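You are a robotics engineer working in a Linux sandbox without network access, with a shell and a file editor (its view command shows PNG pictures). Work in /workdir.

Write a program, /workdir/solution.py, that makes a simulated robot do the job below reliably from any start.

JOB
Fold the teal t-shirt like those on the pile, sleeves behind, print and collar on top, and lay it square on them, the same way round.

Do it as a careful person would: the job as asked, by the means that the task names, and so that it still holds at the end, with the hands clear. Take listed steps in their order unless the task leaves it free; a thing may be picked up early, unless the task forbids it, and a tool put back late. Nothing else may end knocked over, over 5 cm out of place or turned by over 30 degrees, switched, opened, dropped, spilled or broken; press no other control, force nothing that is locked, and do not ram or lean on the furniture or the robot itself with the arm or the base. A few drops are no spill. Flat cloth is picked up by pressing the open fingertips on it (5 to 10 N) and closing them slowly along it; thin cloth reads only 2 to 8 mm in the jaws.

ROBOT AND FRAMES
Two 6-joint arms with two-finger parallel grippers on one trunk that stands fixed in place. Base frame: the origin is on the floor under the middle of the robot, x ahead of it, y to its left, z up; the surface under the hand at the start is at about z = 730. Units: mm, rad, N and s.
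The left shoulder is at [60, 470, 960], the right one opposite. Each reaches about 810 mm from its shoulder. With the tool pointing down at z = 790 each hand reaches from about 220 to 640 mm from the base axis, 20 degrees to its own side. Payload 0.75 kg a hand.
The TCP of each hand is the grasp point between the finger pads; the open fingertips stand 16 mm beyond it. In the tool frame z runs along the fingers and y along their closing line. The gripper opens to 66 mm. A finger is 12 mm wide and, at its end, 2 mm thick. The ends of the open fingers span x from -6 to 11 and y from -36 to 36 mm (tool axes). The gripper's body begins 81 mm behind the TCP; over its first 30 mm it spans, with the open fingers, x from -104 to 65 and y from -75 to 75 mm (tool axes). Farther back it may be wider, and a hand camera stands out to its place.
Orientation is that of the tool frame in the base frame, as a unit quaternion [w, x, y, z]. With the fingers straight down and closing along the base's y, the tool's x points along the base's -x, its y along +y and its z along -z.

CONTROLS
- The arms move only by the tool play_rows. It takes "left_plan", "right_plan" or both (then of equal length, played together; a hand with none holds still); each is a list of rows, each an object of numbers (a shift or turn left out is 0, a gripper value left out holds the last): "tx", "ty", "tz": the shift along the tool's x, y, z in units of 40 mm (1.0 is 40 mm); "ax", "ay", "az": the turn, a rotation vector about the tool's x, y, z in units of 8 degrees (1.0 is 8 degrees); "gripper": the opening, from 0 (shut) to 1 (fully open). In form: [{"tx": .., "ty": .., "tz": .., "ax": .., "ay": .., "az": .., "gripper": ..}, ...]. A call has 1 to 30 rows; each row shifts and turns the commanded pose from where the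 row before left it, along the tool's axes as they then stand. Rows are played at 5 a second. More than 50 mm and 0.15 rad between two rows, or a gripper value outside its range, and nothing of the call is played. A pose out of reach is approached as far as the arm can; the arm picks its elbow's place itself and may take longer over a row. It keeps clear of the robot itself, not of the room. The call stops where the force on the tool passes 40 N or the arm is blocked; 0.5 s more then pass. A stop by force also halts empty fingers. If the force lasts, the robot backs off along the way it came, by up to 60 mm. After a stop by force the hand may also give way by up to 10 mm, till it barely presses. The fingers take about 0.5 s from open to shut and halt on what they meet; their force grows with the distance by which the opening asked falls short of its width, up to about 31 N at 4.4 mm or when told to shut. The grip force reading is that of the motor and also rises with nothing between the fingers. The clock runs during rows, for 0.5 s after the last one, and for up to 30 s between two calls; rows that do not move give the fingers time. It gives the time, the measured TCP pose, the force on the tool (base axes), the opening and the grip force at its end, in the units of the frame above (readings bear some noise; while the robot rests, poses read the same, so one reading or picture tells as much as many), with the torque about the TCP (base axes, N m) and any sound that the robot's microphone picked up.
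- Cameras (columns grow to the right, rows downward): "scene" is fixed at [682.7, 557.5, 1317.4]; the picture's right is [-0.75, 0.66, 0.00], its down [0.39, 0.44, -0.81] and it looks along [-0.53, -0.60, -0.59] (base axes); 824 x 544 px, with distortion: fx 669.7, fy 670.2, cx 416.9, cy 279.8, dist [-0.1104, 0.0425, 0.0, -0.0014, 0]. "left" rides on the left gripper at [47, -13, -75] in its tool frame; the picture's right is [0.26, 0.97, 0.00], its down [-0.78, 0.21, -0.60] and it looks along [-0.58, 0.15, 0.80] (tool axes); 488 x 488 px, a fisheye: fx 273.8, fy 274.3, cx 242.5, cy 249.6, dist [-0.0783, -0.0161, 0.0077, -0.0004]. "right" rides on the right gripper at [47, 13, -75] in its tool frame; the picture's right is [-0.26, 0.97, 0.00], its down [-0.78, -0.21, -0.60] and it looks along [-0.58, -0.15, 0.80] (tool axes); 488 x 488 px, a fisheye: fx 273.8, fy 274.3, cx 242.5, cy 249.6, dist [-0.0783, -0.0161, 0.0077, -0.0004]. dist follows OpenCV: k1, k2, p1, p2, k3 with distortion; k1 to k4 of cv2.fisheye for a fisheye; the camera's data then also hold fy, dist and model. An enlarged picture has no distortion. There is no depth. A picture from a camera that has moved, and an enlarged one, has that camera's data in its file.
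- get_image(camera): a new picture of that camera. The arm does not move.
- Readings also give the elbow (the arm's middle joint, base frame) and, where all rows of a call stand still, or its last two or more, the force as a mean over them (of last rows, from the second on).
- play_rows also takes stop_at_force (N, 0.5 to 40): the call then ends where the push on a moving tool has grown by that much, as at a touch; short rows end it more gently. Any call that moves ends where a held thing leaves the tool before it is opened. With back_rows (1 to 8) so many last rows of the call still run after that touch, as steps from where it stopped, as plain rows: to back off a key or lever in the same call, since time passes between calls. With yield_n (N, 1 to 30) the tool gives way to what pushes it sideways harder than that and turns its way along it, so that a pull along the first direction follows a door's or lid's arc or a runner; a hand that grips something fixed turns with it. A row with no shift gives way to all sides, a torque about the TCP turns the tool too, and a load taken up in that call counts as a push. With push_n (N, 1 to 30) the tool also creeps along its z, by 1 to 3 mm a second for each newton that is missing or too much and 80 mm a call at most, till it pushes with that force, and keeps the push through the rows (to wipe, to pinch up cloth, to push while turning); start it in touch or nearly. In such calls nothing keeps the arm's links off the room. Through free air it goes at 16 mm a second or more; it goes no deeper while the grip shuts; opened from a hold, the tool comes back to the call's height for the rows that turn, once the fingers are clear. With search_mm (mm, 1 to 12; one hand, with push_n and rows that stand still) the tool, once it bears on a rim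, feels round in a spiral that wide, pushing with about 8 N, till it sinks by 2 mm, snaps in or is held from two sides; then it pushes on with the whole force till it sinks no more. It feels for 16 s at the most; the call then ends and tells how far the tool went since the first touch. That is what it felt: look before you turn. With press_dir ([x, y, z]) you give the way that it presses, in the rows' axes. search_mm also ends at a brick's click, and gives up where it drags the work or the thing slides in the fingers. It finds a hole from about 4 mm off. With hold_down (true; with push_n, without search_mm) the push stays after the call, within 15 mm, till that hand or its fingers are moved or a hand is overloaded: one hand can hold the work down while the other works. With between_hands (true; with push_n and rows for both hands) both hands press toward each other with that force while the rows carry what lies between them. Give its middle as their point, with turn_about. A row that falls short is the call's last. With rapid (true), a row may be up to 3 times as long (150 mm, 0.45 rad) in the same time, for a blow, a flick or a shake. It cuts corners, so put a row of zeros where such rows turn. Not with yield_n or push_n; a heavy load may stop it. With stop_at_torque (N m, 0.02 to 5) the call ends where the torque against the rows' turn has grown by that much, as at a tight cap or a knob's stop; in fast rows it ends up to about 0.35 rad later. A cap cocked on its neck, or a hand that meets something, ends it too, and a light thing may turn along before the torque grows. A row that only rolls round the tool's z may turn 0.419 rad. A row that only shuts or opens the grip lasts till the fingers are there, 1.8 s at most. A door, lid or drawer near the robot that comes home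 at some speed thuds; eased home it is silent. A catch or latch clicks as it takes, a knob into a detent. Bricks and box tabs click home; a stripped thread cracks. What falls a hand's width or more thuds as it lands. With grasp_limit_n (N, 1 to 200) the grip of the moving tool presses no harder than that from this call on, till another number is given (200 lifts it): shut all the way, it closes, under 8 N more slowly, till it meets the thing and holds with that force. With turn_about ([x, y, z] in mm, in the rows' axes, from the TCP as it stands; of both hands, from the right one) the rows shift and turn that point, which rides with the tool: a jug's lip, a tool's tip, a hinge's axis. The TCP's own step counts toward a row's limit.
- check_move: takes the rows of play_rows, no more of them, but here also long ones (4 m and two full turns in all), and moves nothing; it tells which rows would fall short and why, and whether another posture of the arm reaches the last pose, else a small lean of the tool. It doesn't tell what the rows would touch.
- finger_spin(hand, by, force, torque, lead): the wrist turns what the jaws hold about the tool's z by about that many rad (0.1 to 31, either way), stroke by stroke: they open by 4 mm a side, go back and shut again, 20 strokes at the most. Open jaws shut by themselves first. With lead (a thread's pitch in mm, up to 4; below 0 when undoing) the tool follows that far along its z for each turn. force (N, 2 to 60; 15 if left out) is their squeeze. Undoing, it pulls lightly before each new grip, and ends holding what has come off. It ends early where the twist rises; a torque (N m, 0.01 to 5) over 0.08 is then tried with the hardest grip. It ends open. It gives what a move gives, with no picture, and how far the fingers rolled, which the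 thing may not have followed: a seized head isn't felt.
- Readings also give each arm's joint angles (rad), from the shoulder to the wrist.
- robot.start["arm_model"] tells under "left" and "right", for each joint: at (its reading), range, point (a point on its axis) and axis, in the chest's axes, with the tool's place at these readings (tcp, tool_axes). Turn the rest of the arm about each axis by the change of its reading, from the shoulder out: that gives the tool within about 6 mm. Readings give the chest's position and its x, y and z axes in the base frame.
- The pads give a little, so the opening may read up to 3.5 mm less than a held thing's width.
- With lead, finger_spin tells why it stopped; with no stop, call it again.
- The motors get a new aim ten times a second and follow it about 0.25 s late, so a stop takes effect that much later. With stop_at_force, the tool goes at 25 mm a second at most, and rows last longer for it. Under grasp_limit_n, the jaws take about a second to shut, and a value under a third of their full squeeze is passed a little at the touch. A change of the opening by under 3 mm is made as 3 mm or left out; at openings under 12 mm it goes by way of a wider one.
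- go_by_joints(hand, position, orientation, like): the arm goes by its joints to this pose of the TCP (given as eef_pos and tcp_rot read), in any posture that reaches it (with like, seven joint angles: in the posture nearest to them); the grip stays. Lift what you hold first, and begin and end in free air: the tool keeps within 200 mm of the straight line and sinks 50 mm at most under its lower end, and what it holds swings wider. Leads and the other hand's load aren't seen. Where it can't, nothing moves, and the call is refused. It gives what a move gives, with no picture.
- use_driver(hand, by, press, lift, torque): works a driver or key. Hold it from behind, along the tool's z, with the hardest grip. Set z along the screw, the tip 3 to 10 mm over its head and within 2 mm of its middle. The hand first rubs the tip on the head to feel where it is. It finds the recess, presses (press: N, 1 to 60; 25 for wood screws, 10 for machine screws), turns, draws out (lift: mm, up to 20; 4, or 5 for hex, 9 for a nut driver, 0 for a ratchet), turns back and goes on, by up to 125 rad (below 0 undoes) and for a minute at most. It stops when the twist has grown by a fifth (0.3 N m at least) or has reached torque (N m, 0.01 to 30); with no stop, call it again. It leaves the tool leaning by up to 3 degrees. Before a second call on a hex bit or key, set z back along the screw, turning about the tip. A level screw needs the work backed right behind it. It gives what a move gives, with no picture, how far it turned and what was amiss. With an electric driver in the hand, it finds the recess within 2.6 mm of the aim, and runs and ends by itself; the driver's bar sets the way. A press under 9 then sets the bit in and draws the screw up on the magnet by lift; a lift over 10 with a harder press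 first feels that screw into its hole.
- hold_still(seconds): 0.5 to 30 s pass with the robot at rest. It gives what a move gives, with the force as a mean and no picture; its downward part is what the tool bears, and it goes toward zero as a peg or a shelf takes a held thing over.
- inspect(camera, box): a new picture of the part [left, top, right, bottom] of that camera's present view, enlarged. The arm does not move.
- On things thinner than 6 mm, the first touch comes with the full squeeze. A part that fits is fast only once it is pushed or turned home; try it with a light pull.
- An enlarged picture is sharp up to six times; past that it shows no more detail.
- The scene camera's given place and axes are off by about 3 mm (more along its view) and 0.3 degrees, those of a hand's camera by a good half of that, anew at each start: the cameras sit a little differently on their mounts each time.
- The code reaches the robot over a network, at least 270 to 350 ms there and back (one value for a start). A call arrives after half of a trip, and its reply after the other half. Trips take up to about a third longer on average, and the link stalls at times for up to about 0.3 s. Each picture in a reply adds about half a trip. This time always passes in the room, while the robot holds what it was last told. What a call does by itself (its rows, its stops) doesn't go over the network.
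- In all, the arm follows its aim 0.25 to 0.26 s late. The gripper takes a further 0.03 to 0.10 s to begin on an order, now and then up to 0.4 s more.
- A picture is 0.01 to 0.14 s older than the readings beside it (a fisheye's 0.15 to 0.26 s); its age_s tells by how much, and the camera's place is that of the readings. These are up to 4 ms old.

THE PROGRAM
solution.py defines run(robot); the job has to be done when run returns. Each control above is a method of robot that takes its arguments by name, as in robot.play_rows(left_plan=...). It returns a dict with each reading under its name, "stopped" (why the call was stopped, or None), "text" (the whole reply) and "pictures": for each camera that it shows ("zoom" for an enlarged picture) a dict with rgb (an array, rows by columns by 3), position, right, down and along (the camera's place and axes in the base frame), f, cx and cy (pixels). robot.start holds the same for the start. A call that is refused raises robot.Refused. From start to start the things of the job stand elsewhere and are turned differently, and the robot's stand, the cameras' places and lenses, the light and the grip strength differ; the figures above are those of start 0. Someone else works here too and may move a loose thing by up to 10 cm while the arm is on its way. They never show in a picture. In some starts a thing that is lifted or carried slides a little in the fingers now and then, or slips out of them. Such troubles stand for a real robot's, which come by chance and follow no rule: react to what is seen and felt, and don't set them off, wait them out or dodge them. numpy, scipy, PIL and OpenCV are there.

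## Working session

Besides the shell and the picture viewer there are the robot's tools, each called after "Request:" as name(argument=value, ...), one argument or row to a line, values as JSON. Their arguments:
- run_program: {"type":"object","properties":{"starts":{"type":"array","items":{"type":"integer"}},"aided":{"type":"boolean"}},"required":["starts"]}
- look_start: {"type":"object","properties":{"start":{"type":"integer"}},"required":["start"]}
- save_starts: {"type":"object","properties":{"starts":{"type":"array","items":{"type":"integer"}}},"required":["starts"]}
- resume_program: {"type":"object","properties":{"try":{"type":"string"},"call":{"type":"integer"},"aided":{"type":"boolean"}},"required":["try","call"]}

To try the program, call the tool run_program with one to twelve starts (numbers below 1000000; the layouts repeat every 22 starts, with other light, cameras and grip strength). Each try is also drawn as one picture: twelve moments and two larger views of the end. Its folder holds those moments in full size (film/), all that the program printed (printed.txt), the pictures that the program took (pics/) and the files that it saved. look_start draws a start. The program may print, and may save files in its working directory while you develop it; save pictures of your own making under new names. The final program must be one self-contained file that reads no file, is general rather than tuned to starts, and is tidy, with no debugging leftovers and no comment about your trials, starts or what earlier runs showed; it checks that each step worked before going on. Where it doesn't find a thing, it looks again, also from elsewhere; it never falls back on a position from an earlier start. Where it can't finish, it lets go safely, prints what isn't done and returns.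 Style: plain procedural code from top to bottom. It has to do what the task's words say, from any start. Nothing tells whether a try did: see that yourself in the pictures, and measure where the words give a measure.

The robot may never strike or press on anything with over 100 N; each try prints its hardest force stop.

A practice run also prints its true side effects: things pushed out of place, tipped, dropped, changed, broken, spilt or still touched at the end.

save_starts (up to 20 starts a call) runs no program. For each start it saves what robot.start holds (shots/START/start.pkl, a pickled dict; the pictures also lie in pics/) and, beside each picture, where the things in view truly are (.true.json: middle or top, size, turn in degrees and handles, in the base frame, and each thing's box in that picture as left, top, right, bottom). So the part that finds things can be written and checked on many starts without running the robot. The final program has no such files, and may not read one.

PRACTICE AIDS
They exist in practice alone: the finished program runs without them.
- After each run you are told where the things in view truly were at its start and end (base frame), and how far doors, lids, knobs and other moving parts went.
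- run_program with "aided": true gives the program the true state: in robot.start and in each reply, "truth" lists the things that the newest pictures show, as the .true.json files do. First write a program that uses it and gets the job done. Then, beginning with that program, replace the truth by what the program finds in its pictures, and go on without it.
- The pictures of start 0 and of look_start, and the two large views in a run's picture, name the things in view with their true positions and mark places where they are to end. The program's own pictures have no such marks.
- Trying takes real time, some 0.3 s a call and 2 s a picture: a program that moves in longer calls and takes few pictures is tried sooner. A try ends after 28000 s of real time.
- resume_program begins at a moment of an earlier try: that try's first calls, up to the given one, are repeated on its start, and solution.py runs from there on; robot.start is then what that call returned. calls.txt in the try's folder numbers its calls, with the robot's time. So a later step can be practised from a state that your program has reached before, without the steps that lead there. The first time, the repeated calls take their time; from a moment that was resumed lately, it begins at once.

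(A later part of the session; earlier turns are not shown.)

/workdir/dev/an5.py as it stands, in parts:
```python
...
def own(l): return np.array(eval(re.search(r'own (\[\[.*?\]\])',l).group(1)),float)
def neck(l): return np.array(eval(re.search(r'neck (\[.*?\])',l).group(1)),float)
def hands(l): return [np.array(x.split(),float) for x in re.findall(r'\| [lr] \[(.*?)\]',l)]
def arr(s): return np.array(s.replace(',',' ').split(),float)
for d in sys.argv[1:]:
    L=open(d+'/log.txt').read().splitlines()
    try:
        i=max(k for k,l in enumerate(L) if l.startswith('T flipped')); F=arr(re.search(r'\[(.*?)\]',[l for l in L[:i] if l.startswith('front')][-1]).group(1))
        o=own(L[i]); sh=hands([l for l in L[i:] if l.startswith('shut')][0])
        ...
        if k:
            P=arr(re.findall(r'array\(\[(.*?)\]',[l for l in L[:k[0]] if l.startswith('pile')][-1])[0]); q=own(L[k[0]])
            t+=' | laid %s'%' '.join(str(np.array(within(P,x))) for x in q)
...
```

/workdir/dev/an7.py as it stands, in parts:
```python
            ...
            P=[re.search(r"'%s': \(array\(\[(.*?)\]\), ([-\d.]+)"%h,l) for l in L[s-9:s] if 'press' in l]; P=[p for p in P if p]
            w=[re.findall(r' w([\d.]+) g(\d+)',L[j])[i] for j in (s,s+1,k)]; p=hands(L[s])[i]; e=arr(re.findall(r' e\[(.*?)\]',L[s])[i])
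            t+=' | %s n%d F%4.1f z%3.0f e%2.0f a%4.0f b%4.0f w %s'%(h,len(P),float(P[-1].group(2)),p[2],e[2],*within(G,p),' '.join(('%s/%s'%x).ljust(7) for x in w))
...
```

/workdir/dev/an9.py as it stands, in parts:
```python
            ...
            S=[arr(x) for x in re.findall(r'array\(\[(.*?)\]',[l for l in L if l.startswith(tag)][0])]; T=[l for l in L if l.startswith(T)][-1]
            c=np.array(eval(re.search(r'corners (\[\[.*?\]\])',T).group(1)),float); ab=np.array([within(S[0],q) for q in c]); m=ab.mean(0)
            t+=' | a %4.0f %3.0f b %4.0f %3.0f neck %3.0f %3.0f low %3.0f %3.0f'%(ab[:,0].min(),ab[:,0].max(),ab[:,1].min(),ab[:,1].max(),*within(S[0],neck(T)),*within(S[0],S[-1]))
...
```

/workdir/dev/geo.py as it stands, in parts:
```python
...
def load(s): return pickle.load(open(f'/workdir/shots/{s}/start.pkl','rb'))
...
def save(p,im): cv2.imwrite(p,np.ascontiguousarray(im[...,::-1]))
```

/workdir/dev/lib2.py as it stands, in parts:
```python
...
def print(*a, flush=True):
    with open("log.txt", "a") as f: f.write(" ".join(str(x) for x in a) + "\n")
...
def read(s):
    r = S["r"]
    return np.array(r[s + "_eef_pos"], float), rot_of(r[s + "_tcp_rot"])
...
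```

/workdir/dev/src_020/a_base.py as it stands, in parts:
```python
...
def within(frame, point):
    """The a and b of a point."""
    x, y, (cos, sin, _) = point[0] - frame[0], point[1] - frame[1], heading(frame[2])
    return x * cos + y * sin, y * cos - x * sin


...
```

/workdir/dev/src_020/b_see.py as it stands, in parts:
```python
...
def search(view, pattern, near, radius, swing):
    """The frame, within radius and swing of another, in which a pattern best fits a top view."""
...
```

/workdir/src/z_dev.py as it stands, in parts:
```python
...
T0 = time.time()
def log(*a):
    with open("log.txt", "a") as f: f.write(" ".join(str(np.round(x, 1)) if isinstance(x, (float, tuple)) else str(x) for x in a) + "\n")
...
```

```bash
cd /workdir/dev; echo "CP = {}" > ../src/z_cp.py; cat > an11.py <<'E'
exec(open('an5.py').read().split('for d in sys.argv')[0])
def corners(l): return np.array(eval(re.search(r'corners (\[\[.*?\]\])',l).group(1)),float)
def quad(F,l):
    ab=np.array([within(F,q) for q in corners(l)]); return [ab[np.argmax(ab@np.array(w))] for w in ((-1,1),(1,1),(-1,-1),(1,-1))]
R=[]
f=lambda *v:' '.join('%4.0f'%x for x in np.hstack(v))
print('run      | doubled: foldA    foldB     hemA      hemB      slvB    neck | w     | hands L  R        | laid nearA farA nearB farB hemA hemB slvB neck | pat nearB farB | print')
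for d in sys.argv[1:]:
    L=open(d+'/log.txt').read().splitlines()
    try:
        k=[k for k,l in enumerate(L) if l.startswith('turned')][0]; s=max(i for i in range(k) if L[i].startswith('shut'))
        G=arr(re.search(r'\[(.*?)\]',[l for l in L[:s] if l.startswith('front')][-1]).group(1)); H=[l for l in L[:s] if l.startswith('T half')][-1]
        q=quad(G,H); o=[np.array(within(G,p)) for p in own(H)]; n=np.array(within(G,neck(H)))
        S=arr(re.findall(r'array\(\[(.*?)\]',[l for l in L if l.startswith('S laid')][0])[0]); T=[l for l in L[k:] if l.startswith('T laid')]
        h=[np.array(within(S,p)) for p in hands([l for l in L[k:] if l.startswith('laid')][0])]
        q1=quad(S,T[0]); q2=quad(S,T[-1]); o2=[np.array(within(S,p)) for p in own(T[-1])]; n2=np.array(within(S,neck(T[-1])))
        pk=arr(re.search(r'\[(.*?)\]',[l for l in L if l.startswith('packet')][0]).group(1)); pr=arr(re.search(r'\[(.*?)\]',[l for l in L if l.startswith('pile')][len([l for l in L[:k] if l.startswith('pile')])]).group(1))
        pr=np.r_[within(S,pr),pr[2]-S[2]]
        print(d.split('/')[-1].replace('start','').ljust(7),'|',f(q[0],q[2],o[0],o[1],o[2],n[1]),'|',f(h[0],h[1]),'|',f(q1[2][1],q1[3][1]),'|',f(*q2),'|',f(o2[0],o2[1],o2[2],n2),'|',f(pr))
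        R.append(np.hstack([q[0],q[2],o[0],o[1],o[2],n[1],h[0],h[1],q1[2][1],q1[3][1],*q2,o2[0],o2[1],o2[2],n2,pr]))
    except Exception as e: print(d,repr(e))
R=np.array(R); print('mean     ',f(R.mean(0))); print('sd       ',f(R.std(0))); np.save('/tmp/R.npy',R)
E
python3 an11.py ../runs/032_* ../runs/033_*
```

```text
run      | doubled: foldA    foldB     hemA      hemB      slvB    neck | w     | hands L  R        | laid nearA farA nearB farB hemA hemB slvB neck | pat nearB farB | print
032_110 |  -81  196  -69 -199   97  158  108 -149  -20 -180    0 |  -91   85   60   76 |  -77  -85 |  -98   94  108   94  -97  -82  116  -76 |  107   51   94   -9   30    1  110   -3 |    1  -10    2
032_111 | -102  153  -92 -166   85  156   97 -159   15 -171    8 |  -89   78   71   74 |  -84  -66 | -109   95  103   94  -97  -90  110  -77 |   95   49   64   14   31  -10  109    4 |   11   -9    4
032_112 |  -95  158 -100 -163   96  150   86 -166   41 -182    5 |  -81   79   79   76 |  -89 -103 |  -95   96  107  101 -110  -92   94 -108 |  107   66   78  -37   29   -3  109    1 |   21   -7   -1
032_113 | -101  161  -78 -163   92  168  110 -147   46 -133    6 |  -87   83   65   80 |  -75  -78 | -118   79   88   91 -116  -68  105  -84 |   82   35   68   28   67   -6   99   -4 |    0  -16    4
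032_114 |  -90  156  -88 -163   96  164  110 -146   43 -179    0 |  -92   81   65   82 |  -63  -75 | -112   84   98   99  -99  -66  105  -82 |   99   48   80   19   46   -2  101   -3 |    5  -10    4
032_115 |  -70  147 -104 -161  116  126   75 -185  -11 -221   -3 |  -99   76   66   69 |  -70 -105 | -100   93  109  103 -113  -64   84 -108 |  106   93   77   15   35   12   93   -2 |   -4  -13    1
032_118 |  -92  165  -93 -153   93  145  100 -147   35 -173    7 |  -97   86   63   84 |  -89  -85 |  -97   91  108   95  -99  -97  111  -90 |  105   54   90  -20   31   -1  107   -4 |    6   -4    2
032_121 | -106  144  -72 -207   86  132   81 -165    5 -191    5 |  -98   76   65   73 |  -66  -81 | -105   88  107   98 -109  -55  102  -95 |  105   55   89    8   82   -4  107    4 |    9   -8    4
032_122 |  -97  151 -110 -167   98  154   83 -145  -20 -199    1 |  -99   82   62   77 |  -78  -88 |  -97   92  107   99  -89  -87  108  -98 |  109   62  100  -25   65    8  112    3 |    9   -8    5
032_123 |  -95  148  -60 -212   81  166  112 -137    5 -187    3 |  -82   83   58   76 |  -70  -57 | -119   86   89  105  -87  -83  113  -70 |   84   52   93   -5   42  -15  102    3 |    4  -18    9
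032_127 |  -82  156 -101 -166   97  150   96 -170   38 -164   -3 |  -99   80   64   75 |  -84 -100 | -100   96  104  100 -112  -81   97 -100 |  106   73   83  -15   34    9  105   -1 |    3   -9   -2
032_131 |  -79  189 -107 -165   93  146   80 -146  -18 -206    4 |  -94   83   68   78 |  -80  -94 | -101   88  106   96 -101  -90   95  -88 |  105   63   58    2   14  -14  108  -10 |    4  -11   -1
033_135 | -108  158  -59 -194   74  179  110 -132   -5 -180    4 |  -86   86   67   75 | -107  -47 | -108   81   98   96  -61 -112  125  -60 |   85   28   98  -10   59    0  111   -6 |   14  -16    4
033_138 |  -99  163  -65 -199   87  169  107 -148    4 -181   11 |  -85   89   70   81 |  -80  -76 | -103   85   95  100 -103  -88  107  -84 |   84   95   73   16   45    3  104    3 |    9   -6    8
033_139 | -105  162  -93 -153   89  171  109 -146   48 -161    4 |  -86   84   68   75 |  -75  -86 | -103   97   99   97 -112  -84   96  -91 |   97   41   85  -27   19    7   97   -5 |    2   -6    0
033_140 |  -92  160  -77 -201   96  162  103 -156   -2 -187    6 |  -95   85   65   77 |  -70  -75 | -109   87  100   97 -105  -77   99  -86 |  103   54   85   22   39  -10  102    2 |   -3   -7    3
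033_141 |  -99  157  -95 -163   90  162  100 -153   44 -183    4 |  -93   86   67   77 |  -84 -102 | -115   94   88  105 -112  -88   73 -100 |   90   58   70  -25   19   10   96    9 |   -6    4    0
033_142 |  -77  191  -73 -205  103  154  102 -164    4 -178   -5 |  -89   79   68   77 |  -57  -75 | -107   80  106   95 -109  -66  111  -81 |  109   56   99    6   39   13  100  -11 |   -4  -21    2
033_143 |  -93  158  -68 -201   90  154   76 -156   -1 -184    5 |  -87   79   75   75 |  -67  -67 |  -98   91  103  100  -80  -53  107  -73 |  106   64   86   15   54   16  110    8 |   21    4    4
033_147 |  -95  159  -91 -162   90  166   94 -138   42 -162    1 |  -91   87   67   79 |  -78 -100 | -101  101   95   97 -104  -87   84 -107 |   93   57   72  -12   27    4   98  -10 |   -2  -10   -0
033_149 |  -94  153 -107 -170   57  133   73 -142  -20 -208   -2 |  -93   74   68   74 |  -78 -104 | -100   92  106  105  -88  -81   95 -108 |  108   76   95   -2   59   17  113    7 |    9   -6    4
033_151 |  -90  155  -96 -163   99  163  109 -159   54 -163    4 |  -81   87   70   78 |  -73  -82 |  -99   89  103  106  -95  -81  113  -83 |  104   75   94   13   49   11  111   -2 |   11  -15    5
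033_153 |  -94  160 -104 -162   91  147   76 -161  -11 -215    5 |  -91   87   74   77 |  -81  -90 | -101   95  104   99 -118  -86   93  -98 |  110   70   66   -0   20   -8  104   -9 |    4   -7   -1
033_162 | -104  158  -58 -205   78  175  115 -140    8 -177    7 |  -88   77   66   76 |  -75  -61 | -110   84  102   98  -93  -70  118  -68 |   90   45   96   23   55   -8  110   11 |   15   -5    6
mean       -93  161  -86 -178   91  156   96 -152   13 -182    3  -91   82   67   77  -77  -82 -105   90  101   99 -100  -80  102  -88   99   59   83   -0   41    1  105   -1    6   -9    3
sd           9   13   17   20   11   13   14   12   25   19    4    5    4    4    3   10   15    7    6    6    4   13   13   12   13    9   16   12   18   17    9    6    6    7    6    3
```

```bash
cd /workdir/dev; cat > an12.py <<'E'
exec(open('an5.py').read().split('for d in sys.argv')[0])
f=lambda *v:' '.join('%4.0f'%x for x in np.hstack(v))
R=[]
print('run     | flipped: hemA hemB slvB slvA neck | gripR(A) gripL(B) | wR wL | doubled hemA hemB | skew side')
for d in sys.argv[1:]:
    L=open(d+'/log.txt').read().splitlines()
    try:
        i=max(k for k,l in enumerate(L) if l.startswith('T flipped')); F=arr(re.search(r'\[(.*?)\]',[l for l in L[:i] if l.startswith('front')][-1]).group(1))
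        o=[np.array(within(F,p)) for p in own(L[i])]; n=np.array(within(F,neck(L[i])))
        j=[k for k in range(i,len(L)) if L[k].startswith('hung')][0]; sl=[l for l in L[i:j] if l.startswith('shut')][-1]
        g=[np.array(within(F,p)) for p in hands(sl)]; w=[float(x) for x in re.findall(r' w([\d.]+)',L[j])]
        k=[k for k,l in enumerate(L) if l.startswith('turned')][0]; s=max(i for i in range(k) if L[i].startswith('shut'))
        G=arr(re.search(r'\[(.*?)\]',[l for l in L[:s] if l.startswith('front')][-1]).group(1)); H=[l for l in L[:s] if l.startswith('T half')][-1]
        o2=[np.array(within(G,p)) for p in own(H)]
        sk=o2[1][0]-o2[0][0]; side=(o2[0][1]+o2[1][1])/2
        print(d.split('/')[-1].replace('start','').ljust(7),'|',f(*o,n),'|',f(g[1],g[0]),'|',w[::-1],'|',f(o2[0],o2[1]),'|',f(sk,side),'| F',f(F),'G',f(G))
        R.append(np.hstack([*o,n,g[1],g[0],o2[0],o2[1],sk,side,F,G]))
    except Exception as e: print(d,repr(e))
R=np.array(R); print('mean     ',f(R.mean(0))); print('sd       ',f(R.std(0))); np.save('/tmp/R2.npy',R)
names='hemAa hemAb hemBa hemBb slvBa slvBb slvAa slvAb na nb gAa gAb gBa gBb'.split()
for t in (18,19):
    print(' '.join('%s %.2f'%(n,np.corrcoef(R[:,i],R[:,t])[0,1]) for i,n in enumerate(names)), 'dh %.2f'%np.corrcoef(R[:,2]-R[:,0],R[:,t])[0,1], 'dg %.2f'%np.corrcoef(R[:,12]-R[:,10],R[:,t])[0,1],'Fyaw %.2f'%np.corrcoef(R[:,22],R[:,t])[0,1],'Gyaw %.2f'%np.corrcoef(R[:,25],R[:,t])[0,1])
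E
python3 an12.py ../runs/032_* ../runs/033_*
```

```text
run     | flipped: hemA hemB slvB slvA neck | gripR(A) gripL(B) | wR wL | doubled hemA hemB | skew side
032_110 | -284  162 -286 -146   11 -246   -8  238   98   -2 | -105  142 -116 -141 | [3.5, 3.0] |   97  158  108 -149 |   11    5 | F  373   72  170 G  418  174  179
032_111 | -266  162 -269 -161   12 -248   30  160  103   -3 | -106  137 -118 -136 | [3.1, 2.3] |   85  156   97 -159 |   12   -2 | F  377   66  170 G  406  167  180
032_112 | -253  163 -254 -147   43 -181   48  153  107   -2 | -106  137 -117 -136 | [3.1, 3.1] |   96  150   86 -166 |  -10   -8 | F  381   68  170 G  406  167  182
032_113 | -302  160 -304 -141   35 -137   24  195  102    2 | -107  141 -119 -137 | [3.4, 3.1] |   92  168  110 -147 |   18   10 | F  370   61  170 G  420  174  177
032_114 | -276  165 -298 -141   35 -182   23  185   99   -4 | -106  138 -116 -138 | [3.4, 3.1] |   96  164  110 -146 |   14    9 | F  363   53  174 G  416  170  179
032_115 | -284  156 -275 -164   12 -240   21  228  100   -1 | -106  137 -117 -132 | [3.1, 2.7] |  116  126   75 -185 |  -41  -29 | F  375   79  166 G  410  162  185
032_118 | -271  169 -269 -131   28 -172    4  161   93    7 | -107  139 -118 -131 | [3.4, 2.9] |   93  145  100 -147 |    7   -1 | F  376   53  172 G  419  172  180
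032_121 | -289  153 -281 -160   10 -251   17  185   97   -6 | -106  137 -118 -136 | [3.4, 3.6] |   86  132   81 -165 |   -4  -17 | F  373   62  170 G  407  168  182
032_122 | -285  159 -276 -163   14 -245   19  213   96   -0 | -107  138 -116 -138 | [2.3, 4.3] |   98  154   83 -145 |  -16    4 | F  375   70  169 G  408  163  183
032_123 | -272  166 -315 -133    5 -244   14  172   92    3 | -106  132 -117 -136 | [3.2, 4.2] |   81  166  112 -137 |   31   14 | F  368   56  174 G  414  164  179
032_127 | -286  154 -273 -162   33 -164    3  203   98   -5 | -106  135 -118 -134 | [3.0, 3.4] |   97  150   96 -170 |   -1  -10 | F  375   69  169 G  416  168  181
032_131 | -282  169 -277 -152   42 -158   27  211   95    4 | -104  140 -117 -134 | [4.6, 5.1] |   93  146   80 -146 |  -13    0 | F  377   76  169 G  406  166  181
033_135 | -269  164 -279 -153   11 -244   28  191   92   -2 | -110  133 -116 -139 | [2.6, 3.4] |   74  179  110 -132 |   36   23 | F  373   62  171 G  417  177  175
033_138 | -273  169 -286 -147    8 -240   41  160   97    4 | -111  138 -116 -140 | [3.0, 3.3] |   87  169  107 -148 |   20   10 | F  375   66  170 G  417  170  179
033_139 | -264  163 -294 -156   38 -164   40  148   93   -3 | -114  135 -117 -141 | [3.5, 3.2] |   89  171  109 -146 |   20   12 | F  371   48  174 G  425  176  178
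033_140 | -282  163 -272 -154    6 -248   34  150   95   -1 | -111  139 -118 -140 | [3.4, 3.2] |   96  162  103 -156 |    7    3 | F  374   58  170 G  422  171  181
033_141 | -285  164 -292 -151   33 -179    4  193   98    4 | -110  139 -118 -135 | [3.1, 3.4] |   90  162  100 -153 |   10    4 | F  368   56  172 G  419  170  180
033_142 | -288  161 -273 -153   -0 -246   34  195   96   -6 | -111  138 -118 -138 | [3.4, 3.1] |  103  154  102 -164 |   -0   -5 | F  370   59  171 G  419  169  180
033_143 | -282  163 -270 -150    9 -247   23  211  100   -2 | -111  137 -118 -136 | [3.2, 3.5] |   90  154   76 -156 |  -14   -1 | F  375   70  169 G  407  168  181
033_147 | -289  165 -289 -140   36 -160   10  222  100   -1 | -111  138 -116 -139 | [3.0, 3.2] |   90  166   94 -138 |    3   14 | F  376   60  171 G  418  171  179
033_149 | -286  157 -278 -162   23 -239   23  191   96   -3 | -111  138 -116 -135 | [3.5, 3.2] |   57  133   73 -142 |   16   -4 | F  376   75  168 G  409  167  181
033_151 | -277  159 -284 -154   42 -165   19  239  103   -2 | -111  140 -121 -138 | [3.0, 4.4] |   99  163  109 -159 |    9    2 | F  365   49  173 G  424  170  181
033_153 | -282  166 -286 -155   19 -243   -4  232  103    3 | -113  138 -117 -143 | [4.3, 3.5] |   91  147   76 -161 |  -15   -7 | F  385   70  169 G  407  165  180
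033_162 | -273  162 -300 -147   12 -248   23  229  100   -2 | -109  137 -117 -138 | [3.1, 2.6] |   78  175  115 -140 |   37   18 | F  366   50  174 G  414  176  177
mean      -279  162 -283 -151   21 -212   21  194   98   -1 -108  138 -117 -137   91  156   96 -152    6    2  373   63  171  414  169  180
sd          10    4   13    9   14   40   14   28    4    3    3    2    1    3   11   13   14   12   18   11    5    9    2    6    4    2
hemAa 0.23 hemAb 0.25 hemBa -0.55 hemBb 0.41 slvBa -0.07 slvBb 0.01 slvAa 0.11 slvAb -0.30 na -0.32 nb 0.03 gAa -0.20 gAb -0.23 gBa -0.03 gBb -0.25 dh -0.66 dg 0.17 Fyaw 0.71 Gyaw -0.85
hemAa 0.18 hemAb 0.50 hemBa -0.56 hemBb 0.52 slvBa 0.04 slvBb 0.13 slvAa 0.10 slvAb -0.12 na -0.32 nb 0.22 gAa -0.27 gAb -0.17 gBa 0.20 gBb -0.43 dh -0.63 dg 0.32 Fyaw 0.69 Gyaw -0.86
```

```bash
cd /workdir/dev; python3 - <<'E'
import numpy as np, itertools
np.set_printoptions(precision=2,suppress=True,linewidth=200)
R=np.load('/tmp/R2.npy')
X=dict(dh=R[:,2]-R[:,0],hb=(R[:,1]+R[:,3])/2,Fyaw=R[:,22]-170,Fy=R[:,21]-63,Fx=R[:,20]-373,dg=R[:,12]-R[:,10],gb=(R[:,11]+R[:,13])/2,na=R[:,8]-98,nb=R[:,9])
for name,y in (('skew',R[:,18]),('side',R[:,19]),('Gyaw',R[:,25])):
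    out=[]
    for n in (1,2,3):
        for c in itertools.combinations(X,n):
            A=np.c_[np.ones(len(y)),np.array([X[k] for k in c]).T]; w=np.linalg.lstsq(A,y,rcond=None)[0]; H=A@np.linalg.pinv(A)
            out.append((np.sqrt(np.mean(((y-A@w)/(1-np.diag(H)))**2)),c,w))
    out.sort(key=lambda t:t[0]); print(name,y.std())
    for o in out[:6]+[o for o in out if len(o[1])==1][:3]: print('  %.1f'%o[0],o[1],o[2])
R1=np.load('/tmp/R.npy'); sk=R[:,18]
names='fAa fAb fBa fBb hAa hAb hBa hBb sBa sBb nb La Lb Ra Rb nB1 fB1 nAa nAb fAa2 fAb2 nBa nBb fBa2 fBb2 hAa2 hAb2 hBa2 hBb2 sBa2 sBb2 na2 nb2 pa pb pyaw'.split()
for t in ('nBa','nBb','fBb2','pa','pb','pyaw','na2'):
    y=R1[:,names.index(t)]
    print(t,'sd %.0f'%y.std(),'skew %.2f'%np.corrcoef(sk,y)[0,1],'Gyaw %.2f'%np.corrcoef(R[:,25],y)[0,1],' '.join('%s %.2f'%(n,np.corrcoef(R1[:,i],y)[0,1]) for i,n in enumerate(names[:15]) if abs(np.corrcoef(R1[:,i],y)[0,1])>0.35))
E
python3 - <<'E'
import sys,glob
sys.path.insert(0,'/workdir/dev')
E
sed -n 1,60p st4.py; grep -E "^(  print|front|offsets)" ../runs/033_start135/log.txt | head -5
```

```text
skew 17.790473328311876
  14.0 ('Fyaw',) [2.16 6.68]
  14.0 ('dh', 'Fx') [ 3.72 -0.65 -1.01]
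  14.1 ('dh', 'Fx', 'na') [ 3.88 -0.63 -0.9  -0.89]
  14.1 ('Fyaw', 'Fy') [1.   9.15 0.59]
  14.1 ('dh', 'Fy') [ 3.63 -0.57 -0.7 ]
  14.1 ('Fyaw', 'na') [ 2.45  6.32 -0.84]
  14.0 ('Fyaw',) [2.16 6.68]
  14.3 ('dh',) [ 3.02 -0.81]
  15.6 ('Fy',) [ 5.37 -1.25]
side 11.296081253801344
  8.1 ('hb', 'Fx', 'gb') [-2.34  0.97 -0.82 -3.22]
  8.6 ('hb', 'Fyaw', 'gb') [-2.29  0.67  2.28 -2.32]
  8.6 ('Fx', 'gb', 'nb') [ 4.54 -1.24 -3.99  1.62]
  8.6 ('Fyaw', 'Fy', 'dg') [7.06 7.47 0.84 1.  ]
  8.8 ('hb', 'Fyaw', 'dg') [5.72 0.49 3.06 0.92]
  8.8 ('Fyaw', 'Fy') [-1.74  7.24  0.74]
  9.0 ('Fyaw',) [-0.28  4.11]
  9.5 ('dh',) [ 0.29 -0.49]
  10.4 ('Fy',) [ 1.72 -0.71]
Gyaw 1.9684314116123582
  1.6 ('Fyaw', 'dg') [179.21  -0.62  -0.14]
  1.6 ('hb', 'Fx', 'gb') [180.71  -0.14   0.14   0.54]
  1.7 ('Fyaw',) [180.49  -0.65]
  1.7 ('hb', 'Fyaw', 'dg') [179.43  -0.05  -0.53  -0.15]
  1.7 ('Fyaw', 'dg', 'nb') [179.17  -0.62  -0.14  -0.04]
  1.7 ('hb', 'Fyaw', 'gb') [180.69  -0.08  -0.4    0.38]
  1.7 ('Fyaw',) [180.49  -0.65]
  1.8 ('dh',) [180.4    0.08]
  1.8 ('Fy',) [180.17   0.12]
nBa sd 13 skew 0.40 Gyaw -0.35 fBa 0.40 fBb -0.38 hAa -0.50 hBb 0.58 sBa -0.35
nBb sd 13 skew -0.31 Gyaw 0.32 hBb -0.42 Lb -0.55
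fBb2 sd 13 skew 0.61 Gyaw -0.63 fBa 0.78 fBb -0.60 hAb 0.62 hBa 0.62 hBb 0.45 La 0.43
pa sd 7 skew 0.12 Gyaw -0.05 fAa -0.41 hAa -0.36 nb 0.42 La 0.43 Ra 0.50
pb sd 6 skew -0.12 Gyaw 0.15 nb 0.37
pyaw sd 3 skew 0.51 Gyaw -0.26 fAa -0.37 fBa 0.61 fBb -0.56 hBa 0.40 hBb 0.40 nb 0.35 La 0.35
na2 sd 6 skew 0.15 Gyaw 0.01 hAa -0.43 sBa -0.37
# doubled shirt in its own frame, with the true hem corners
from st2 import *
import re
ims=[]; arr=lambda s:np.array(s.replace(',',' ').split(),float)
for d in sys.argv[1:]:
    C=calib2(d); L=looks0(d); T=open(d+'/log.txt').read().splitlines()
    j=max(k for k,l in enumerate(T) if l.startswith('T half')); G=arr(re.search(r'\[(.*?)\]',[l for l in T[:j] if l.startswith('front')][-1]).group(1))
    o=np.array(eval(re.search(r'own (\[\[.*?\]\])',T[j]).group(1)),float)
    a,b=np.meshgrid(np.arange(150,-150,-1.25),np.arange(270,-270,-1.25),indexing='ij'); X=np.r_[G[:2],742]+a[...,None]*heading(G[2])+b[...,None]*heading(G[2]+90)
    hs=[]
    for f in L[-1][:2]:
        c=fix(f,C); u,v,ok=geo.project(c,X); hs.append(cv2.remap(c['rgb'],np.float32(u),np.float32(v),cv2.INTER_LINEAR))
    im=np.where((b>0)[...,None],hs[1],hs[0]).copy()
    for q in o[:2]:
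        x,y=within(G,q); cv2.circle(im,(int((270-y)/1.25),int((150-x)/1.25)),3,(255,0,0),-1)
    cv2.putText(im,os.path.basename(d).replace('start',''),(3,14),0,0.5,(0,0,255),2); ims.append(im)
n=4
while len(ims)%n: ims.append(ims[0]*0)
geo.save('/workdir/pics/m.png',np.vstack([np.hstack(ims[i:i+n]) for i in range(0,len(ims),n)]))
  print left [371.7  64.7 170.8] 0.8 0.9
  print right [375.1  62.9 170.3] 0.8 0.8
  print scene [372.   54.7 170.3] 0.8 0.9
front [372.7  62.3 171.2]
offsets {'left': 139.0, 'right': 136.0}
```

```bash
cd /workdir/dev; cat > an13.py <<'E'
exec(open('an5.py').read().split('for d in sys.argv')[0])
import itertools
def corners(l): return np.array(eval(re.search(r'corners (\[\[.*?\]\])',l).group(1)),float)
def quad(F,l):
    ab=np.array([within(F,q) for q in corners(l)]); return [ab[np.argmax(ab@np.array(w))] for w in ((-1,1),(1,1),(-1,-1),(1,-1))]
f=lambda *v:' '.join('%4.0f'%x for x in np.hstack(v))
R=[]
for d in sys.argv[1:]:
    L=open(d+'/log.txt').read().splitlines()
    k=[k for k,l in enumerate(L) if l.startswith('turned')][0]; T0=[l for l in L if l.startswith('T turned')][0]
    S=arr(re.findall(r'array\(\[(.*?)\]',[l for l in L if l.startswith('S laid')][0])[0]); T=[l for l in L[k:] if l.startswith('T laid')]
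    h=[np.r_[within(S,p),p[2]-772] for p in hands(L[k])]; o=[np.r_[within(S,p),p[2]-772] for p in own(T0)]; n=neck(T0); n=np.r_[within(S,n),n[2]-772]
    q2=quad(S,T[-1]); q0=np.array([within(S,q) for q in corners(T0)])
    r=np.hstack([*h,*o,n,q0[:,1].min(),q0[:,1].max(),q2[2],q2[3]]); R.append(r); print(d.split('start')[-1],f(h[0]),'|',f(h[1]),'|',*[f(x)+' |' for x in o],f(n),'|',f(r[-6:]))
R=np.array(R); print('   ',f(R.mean(0))); print('   ',f(R.std(0)))
names=[a+b for a in 'L R hA hB sB sA n'.split() for b in 'abz']+['bmin','bmax']
np.set_printoptions(precision=2)
for name,y in (('nearB',R[:,-3]),('farB',R[:,-1])):
    out=[]
    for n in (1,2):
        for c in itertools.combinations(range(len(names)),n):
            A=np.c_[np.ones(len(y)),R[:,c]]; w=np.linalg.lstsq(A,y,rcond=None)[0]; H=A@np.linalg.pinv(A)
            out.append((np.sqrt(np.mean(((y-A@w)/(1-np.diag(H)))**2)),[names[i] for i in c],w))
    out.sort(key=lambda t:t[0]); print(name,y.std())
    for o in out[:4]+[o for o in out if len(o[1])==1][:3]: print('  %.1f'%o[0],o[1],o[2])
E
python3 an13.py ../runs/032_* ../runs/033_*
```

```text
110  -90   62  369 |   61   56  371 |  115   63  331 |  119   45  137 |   44   27   48 |   21   79  255 |  109   34  304 |    3   75  -97  -82  116  -76
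111  -86   61  374 |   68   52  379 |  101   62  345 |  109   63  142 |   60   20   62 |    3   83  257 |  106   29  323 |   10   79  -97  -90  110  -77
112  -80   60  373 |   76   56  375 |  104   71  363 |   92   74  134 |   40   38   58 |   19   72  259 |  112   51  313 |    3   80 -110  -92   94 -108
113  -89   64  371 |   67   60  372 |  100   67  339 |   99  109  150 |   72   32   54 |   14   83  257 |  114   45  316 |    4  123 -116  -68  105  -84
114  -93   62  369 |   65   60  370 |  108   65  341 |  110   81  139 |   51   23   52 |   18   71  257 |  107   47  307 |   10   93  -99  -66  105  -82
115 -102   57  370 |   64   49  370 |  106   72  389 |   96   77  124 |   47   36   51 |   15   94  242 |   98   42  312 |   16   95 -113  -64   84 -108
118  -94   63  361 |   64   61  375 |  114   66  350 |  128   60  144 |   68   23   54 |   30   76  253 |  114   37  314 |   10   76  -99  -97  111  -90
121  -96   62  376 |   64   54  371 |  109   69  357 |  109   81  141 |   63   40   62 |   18   85  250 |  110   40  323 |    9   93 -109  -55  102  -95
122  -97   61  364 |   61   56  374 |  116   67  354 |  126   53  138 |   80   26   56 |    8   81  255 |  110   34  319 |   23   67  -89  -87  108  -98
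123  -89   64  384 |   59   54  371 |   87   66  332 |   98   66  150 |   15   22   59 |  -25   90  286 |   99   37  308 |   -1   88  -87  -83  113  -70
127  -97   61  376 |   63   56  373 |  110   73  369 |   96   81  125 |   41   41   53 |   30   85  255 |  106   41  309 |   13   99 -112  -81   97 -100
131  -93   66  375 |   64   58  375 |  108   60  366 |   83   85  137 |   31   15   65 |   14   85  261 |  104   34  317 |    2   98 -101  -90   95  -88
135  -89   63  377 |   67   56  377 |   95   57  328 |  135   80  175 |   59   26   62 |   18   71  262 |  115   47  320 |   36   91  -61 -112  125  -60
138  -85   62  366 |   71   61  372 |   96   91  379 |  111  109  146 |   67   42   58 |    5   98  261 |  114   61  319 |   -6  118 -103  -88  107  -84
139  -84   61  373 |   64   55  376 |   94   70  327 |  106   91  150 |   30   28   56 |    6   71  257 |  105   47  309 |    1  102 -112  -84   96  -91
140  -93   61  370 |   67   59  371 |  113   70  345 |  120   64  134 |   44   26   52 |   12   82  251 |  103   29  311 |    9   74 -105  -77   99  -86
141  -89   62  374 |   66   60  374 |   97   68  350 |   89   98  152 |   29   39   62 |   -0   77  254 |   99   57  317 |   10  106 -112  -88   73 -100
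142  -90   58  364 |   66   54  379 |  119   75  357 |  133   54  140 |   66   39   47 |   39   69  257 |  113   39  307 |   33   67 -109  -66  111  -81
143  -86   54  365 |   75   58  372 |  108   85  346 |  112   75  134 |   62   42   51 |   20   87  241 |  116   45  311 |    1   86  -80  -53  107  -73
147  -88   66  374 |   66   62  372 |  102   75  345 |   87   99  146 |   31   30   51 |    8   91  261 |  105   54  304 |    8  103 -104  -87   84 -107
149  -93   50  365 |   70   53  375 |  107   71  359 |  119   72  139 |   75   42   59 |   25   80  249 |  115   40  322 |    3   85  -88  -81   95 -108
151  -86   66  382 |   67   58  379 |  107   65  364 |  107   90  143 |   42   35   56 |    4   77  267 |  105   44  314 |   12   99  -95  -81  113  -83
153  -86   64  374 |   72   60  373 |  105   72  377 |   94   65  134 |   36   29   57 |   15   91  266 |  107   40  313 |   -2   83 -118  -86   93  -98
162  -86   54  362 |   66   53  379 |   94   81  335 |  146   71  164 |   92   28   63 |   24   69  252 |  116   40  327 |   31   78  -93  -70  118  -68
     -90   61  371   66   57  374  105   70  352  109   77  142   52   31   56   14   81  257  108   42  314   10   90 -100  -80  102  -88
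       5    4    6    4    3    3    8    7   16   16   17   11   19    8    5   12    8    9    6    8    6   11   14   13   13   12   13
nearB 13.301717337813066
  13.1 ['sBb', 'nb'] [-83.64   1.03  -0.68]
  13.2 ['Lb', 'sBz'] [52.19 -1.31 -0.94]
  13.3 ['Rb', 'sBz'] [51.48 -1.19 -1.15]
  13.3 ['sBz', 'nz'] [-282.29   -2.      1.  ]
  13.4 ['sBb'] [-100.8     0.66]
  13.6 ['sBz'] [-23.27  -1.02]
  13.7 ['Lb'] [ 4.71 -1.39]
farB 13.268549014651027
  10.9 ['hBz', 'nb'] [-178.76    0.83   -0.65]
  11.0 ['hBb', 'hBz'] [-182.12   -0.26    0.8 ]
  11.1 ['Lz', 'hBa'] [-601.39    1.18    0.67]
  11.2 ['hAz', 'hBa'] [12.74 -0.38  0.29]
  11.6 ['hBz'] [-188.3    0.7]
  11.7 ['hAz'] [81.65 -0.48]
  12.3 ['hBa'] [-134.93    0.43]
```

```bash
cd /workdir/runs; for s in 140 162 153 135; do echo == $s; sed -n '/CP return/,$p' 033_start$s/log.txt | grep -E "^(stroke|down|pushed|pile)" | sed -E 's/\| l [^|]*\|/|/' | tail -5; done; grep -h -A3 "^stroke \[  *0\." 032_*/log.txt | sed -E 's/\| l [^|]*\|/|/' | grep -v "^--" | cut -c1-110
```

```text
== 140
stroke [  0. 100.   6. -16.] 6.4 [5, 20, 23, 26, 26, 26]
down t=350/1551  | r [ 273 -279  750] e[ 7  7 10] F[2 2 6] w65.6 g0
pushed t=354/1577  | r [ 408 -268  757] e[ 2 15 17] F[-18  -2  21] w65.6 g0
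pushed t=355/1583  | r [ 413 -276  757] e[10 22 17] F[ 4 17 14] w64.4 g0
pile [ 503.9 -367.2  -18.3] [array([ 509., -346.,  -22.]), array([ 484., -340.,  -20.])]
== 162
stroke [  0.  90.   6. -18.] 5.5 [17, 20, 23, 26, 26, 26]
down t=351/1506  | r [ 291 -285  750] e[ 3  4 10] F[2 1 5] w66.0 g0
pushed t=355/1528  | r [ 424 -273  757] e[ 1  4 17] F[-9 -7 15] w66.0 g0
pushed t=356/1534  | r [ 426 -275  757] e[ 5  6 17] F[ 5  5 11] w66.0 g0
pile [ 531.9 -362.   -15.1] [array([ 519., -335.,  -23.]), array([ 483., -323.,  -19.])]
== 153
stroke [  0. 120.   0.   0.] 11.3 [8, 20, 20, 20, 20, 23]
down t=322/1519  | r [ 271 -310  746] e[2 1 6] F[1 0 7] w66.1 g0
pushed t=326/1548  | r [ 409 -338  745] e[-4  1  5] F[-12  -4  10] w66.1 g0
pushed t=327/1556  | r [ 413 -339  745] e[-4  1  5] F[-12  -5   9] w66.1 g0
pile [ 526.7 -369.5  -15.4] [array([ 524., -354.,  -15.]), array([ 525., -355.,  -16.])]
== 135
stroke [ 0. 50.  6. -6.] 9.4 [5, 8, 8, 11, 11, 14]
down t=356/1635  | r [ 298 -370  746] e[3 7 6] F[2 0 8] w65.7 g0
pushed t=359/1647  | r [ 369 -357  745] e[-2  4  5] F[-12  -4  14] w65.5 g0
pushed t=360/1652  | r [ 371 -358  745] e[-2  7  5] F[-9  0  7] w65.8 g1
pile [ 489.6 -409.8   -3.8] [array([ 487., -380.,   -6.]), array([ 488., -381.,   -4.])]
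stroke [ 0.  30.   0.  -7.2] 11.9 [2, 5, 5, 5, 8, 8]
down t=304/1229  | r [ 272 -297  750] e[ 4  6 10] F[5 2 7] w65.9 g0
pushed t=306/1239  | r [ 319 -274  748] e[-3  1  8] F[-10  -7   7] w65.9 g0
pushed t=308/1243  | r [ 322 -274  748] e[-4  2  8] F[-12  -7   5] w65.9 g0
stroke [ 0. 20.  6.  0.] 10.4 [8, 11, 11, 11, 11, 11]
down t=332/1289  | r [ 320 -368  747] e[3 2 7] F[-3 -1  6] w66.0 g0
pushed t=334/1294  | r [ 359 -370  744] e[-2  2  4] F[-11  -2   6] w66.0 g0
pushed t=335/1298  | r [ 360 -373  744] e[-2  2  4] F[-9 -2  6] w66.0 g0
stroke [  0.  50.   0. -10.] 2.8 [8, 8, 11, 14, 17, 23]
down t=282/1104  | r [ 288 -273  744] e[7 5 4] F[1 0 6] w65.8 g0
pushed t=285/1121  | r [ 365 -244  742] e[3 1 2] F[-6 -8  6] w66.0 g0
pushed t=286/1125  | r [ 366 -243  743] e[6 4 3] F[1 1 4] w66.0 g0
stroke [  0.  60.   0. -12.] 36.3 [5, 5, 8, 8, 8, 11]
down t=292/1158  | r [ 308 -351  742] e[2 8 2] F[2 1 7] w66.1 g0
pushed t=295/1178  | r [ 373 -294  741] e[-6  3  1] F[-10  -8   6] w66.1 g0
pushed t=296/1184  | r [ 379 -296  742] e[-5  5  2] F[-12  -5   4] w66.1 g0
stroke [  0.  120.    0.    4.8] 2.8 [11, 23, 20, 20, 20, 20]
down t=326/1158  | r [ 280 -302  745] e[5 3 5] F[2 4 7] w65.9 g0
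pushed t=331/1187  | r [ 416 -342  743] e[-3  1  3] F[-13  -3  11] w65.9 g0
pushed t=332/1191  | r [ 419 -344  743] e[-2  1  3] F[-13  -2   9] w65.9 g0
```

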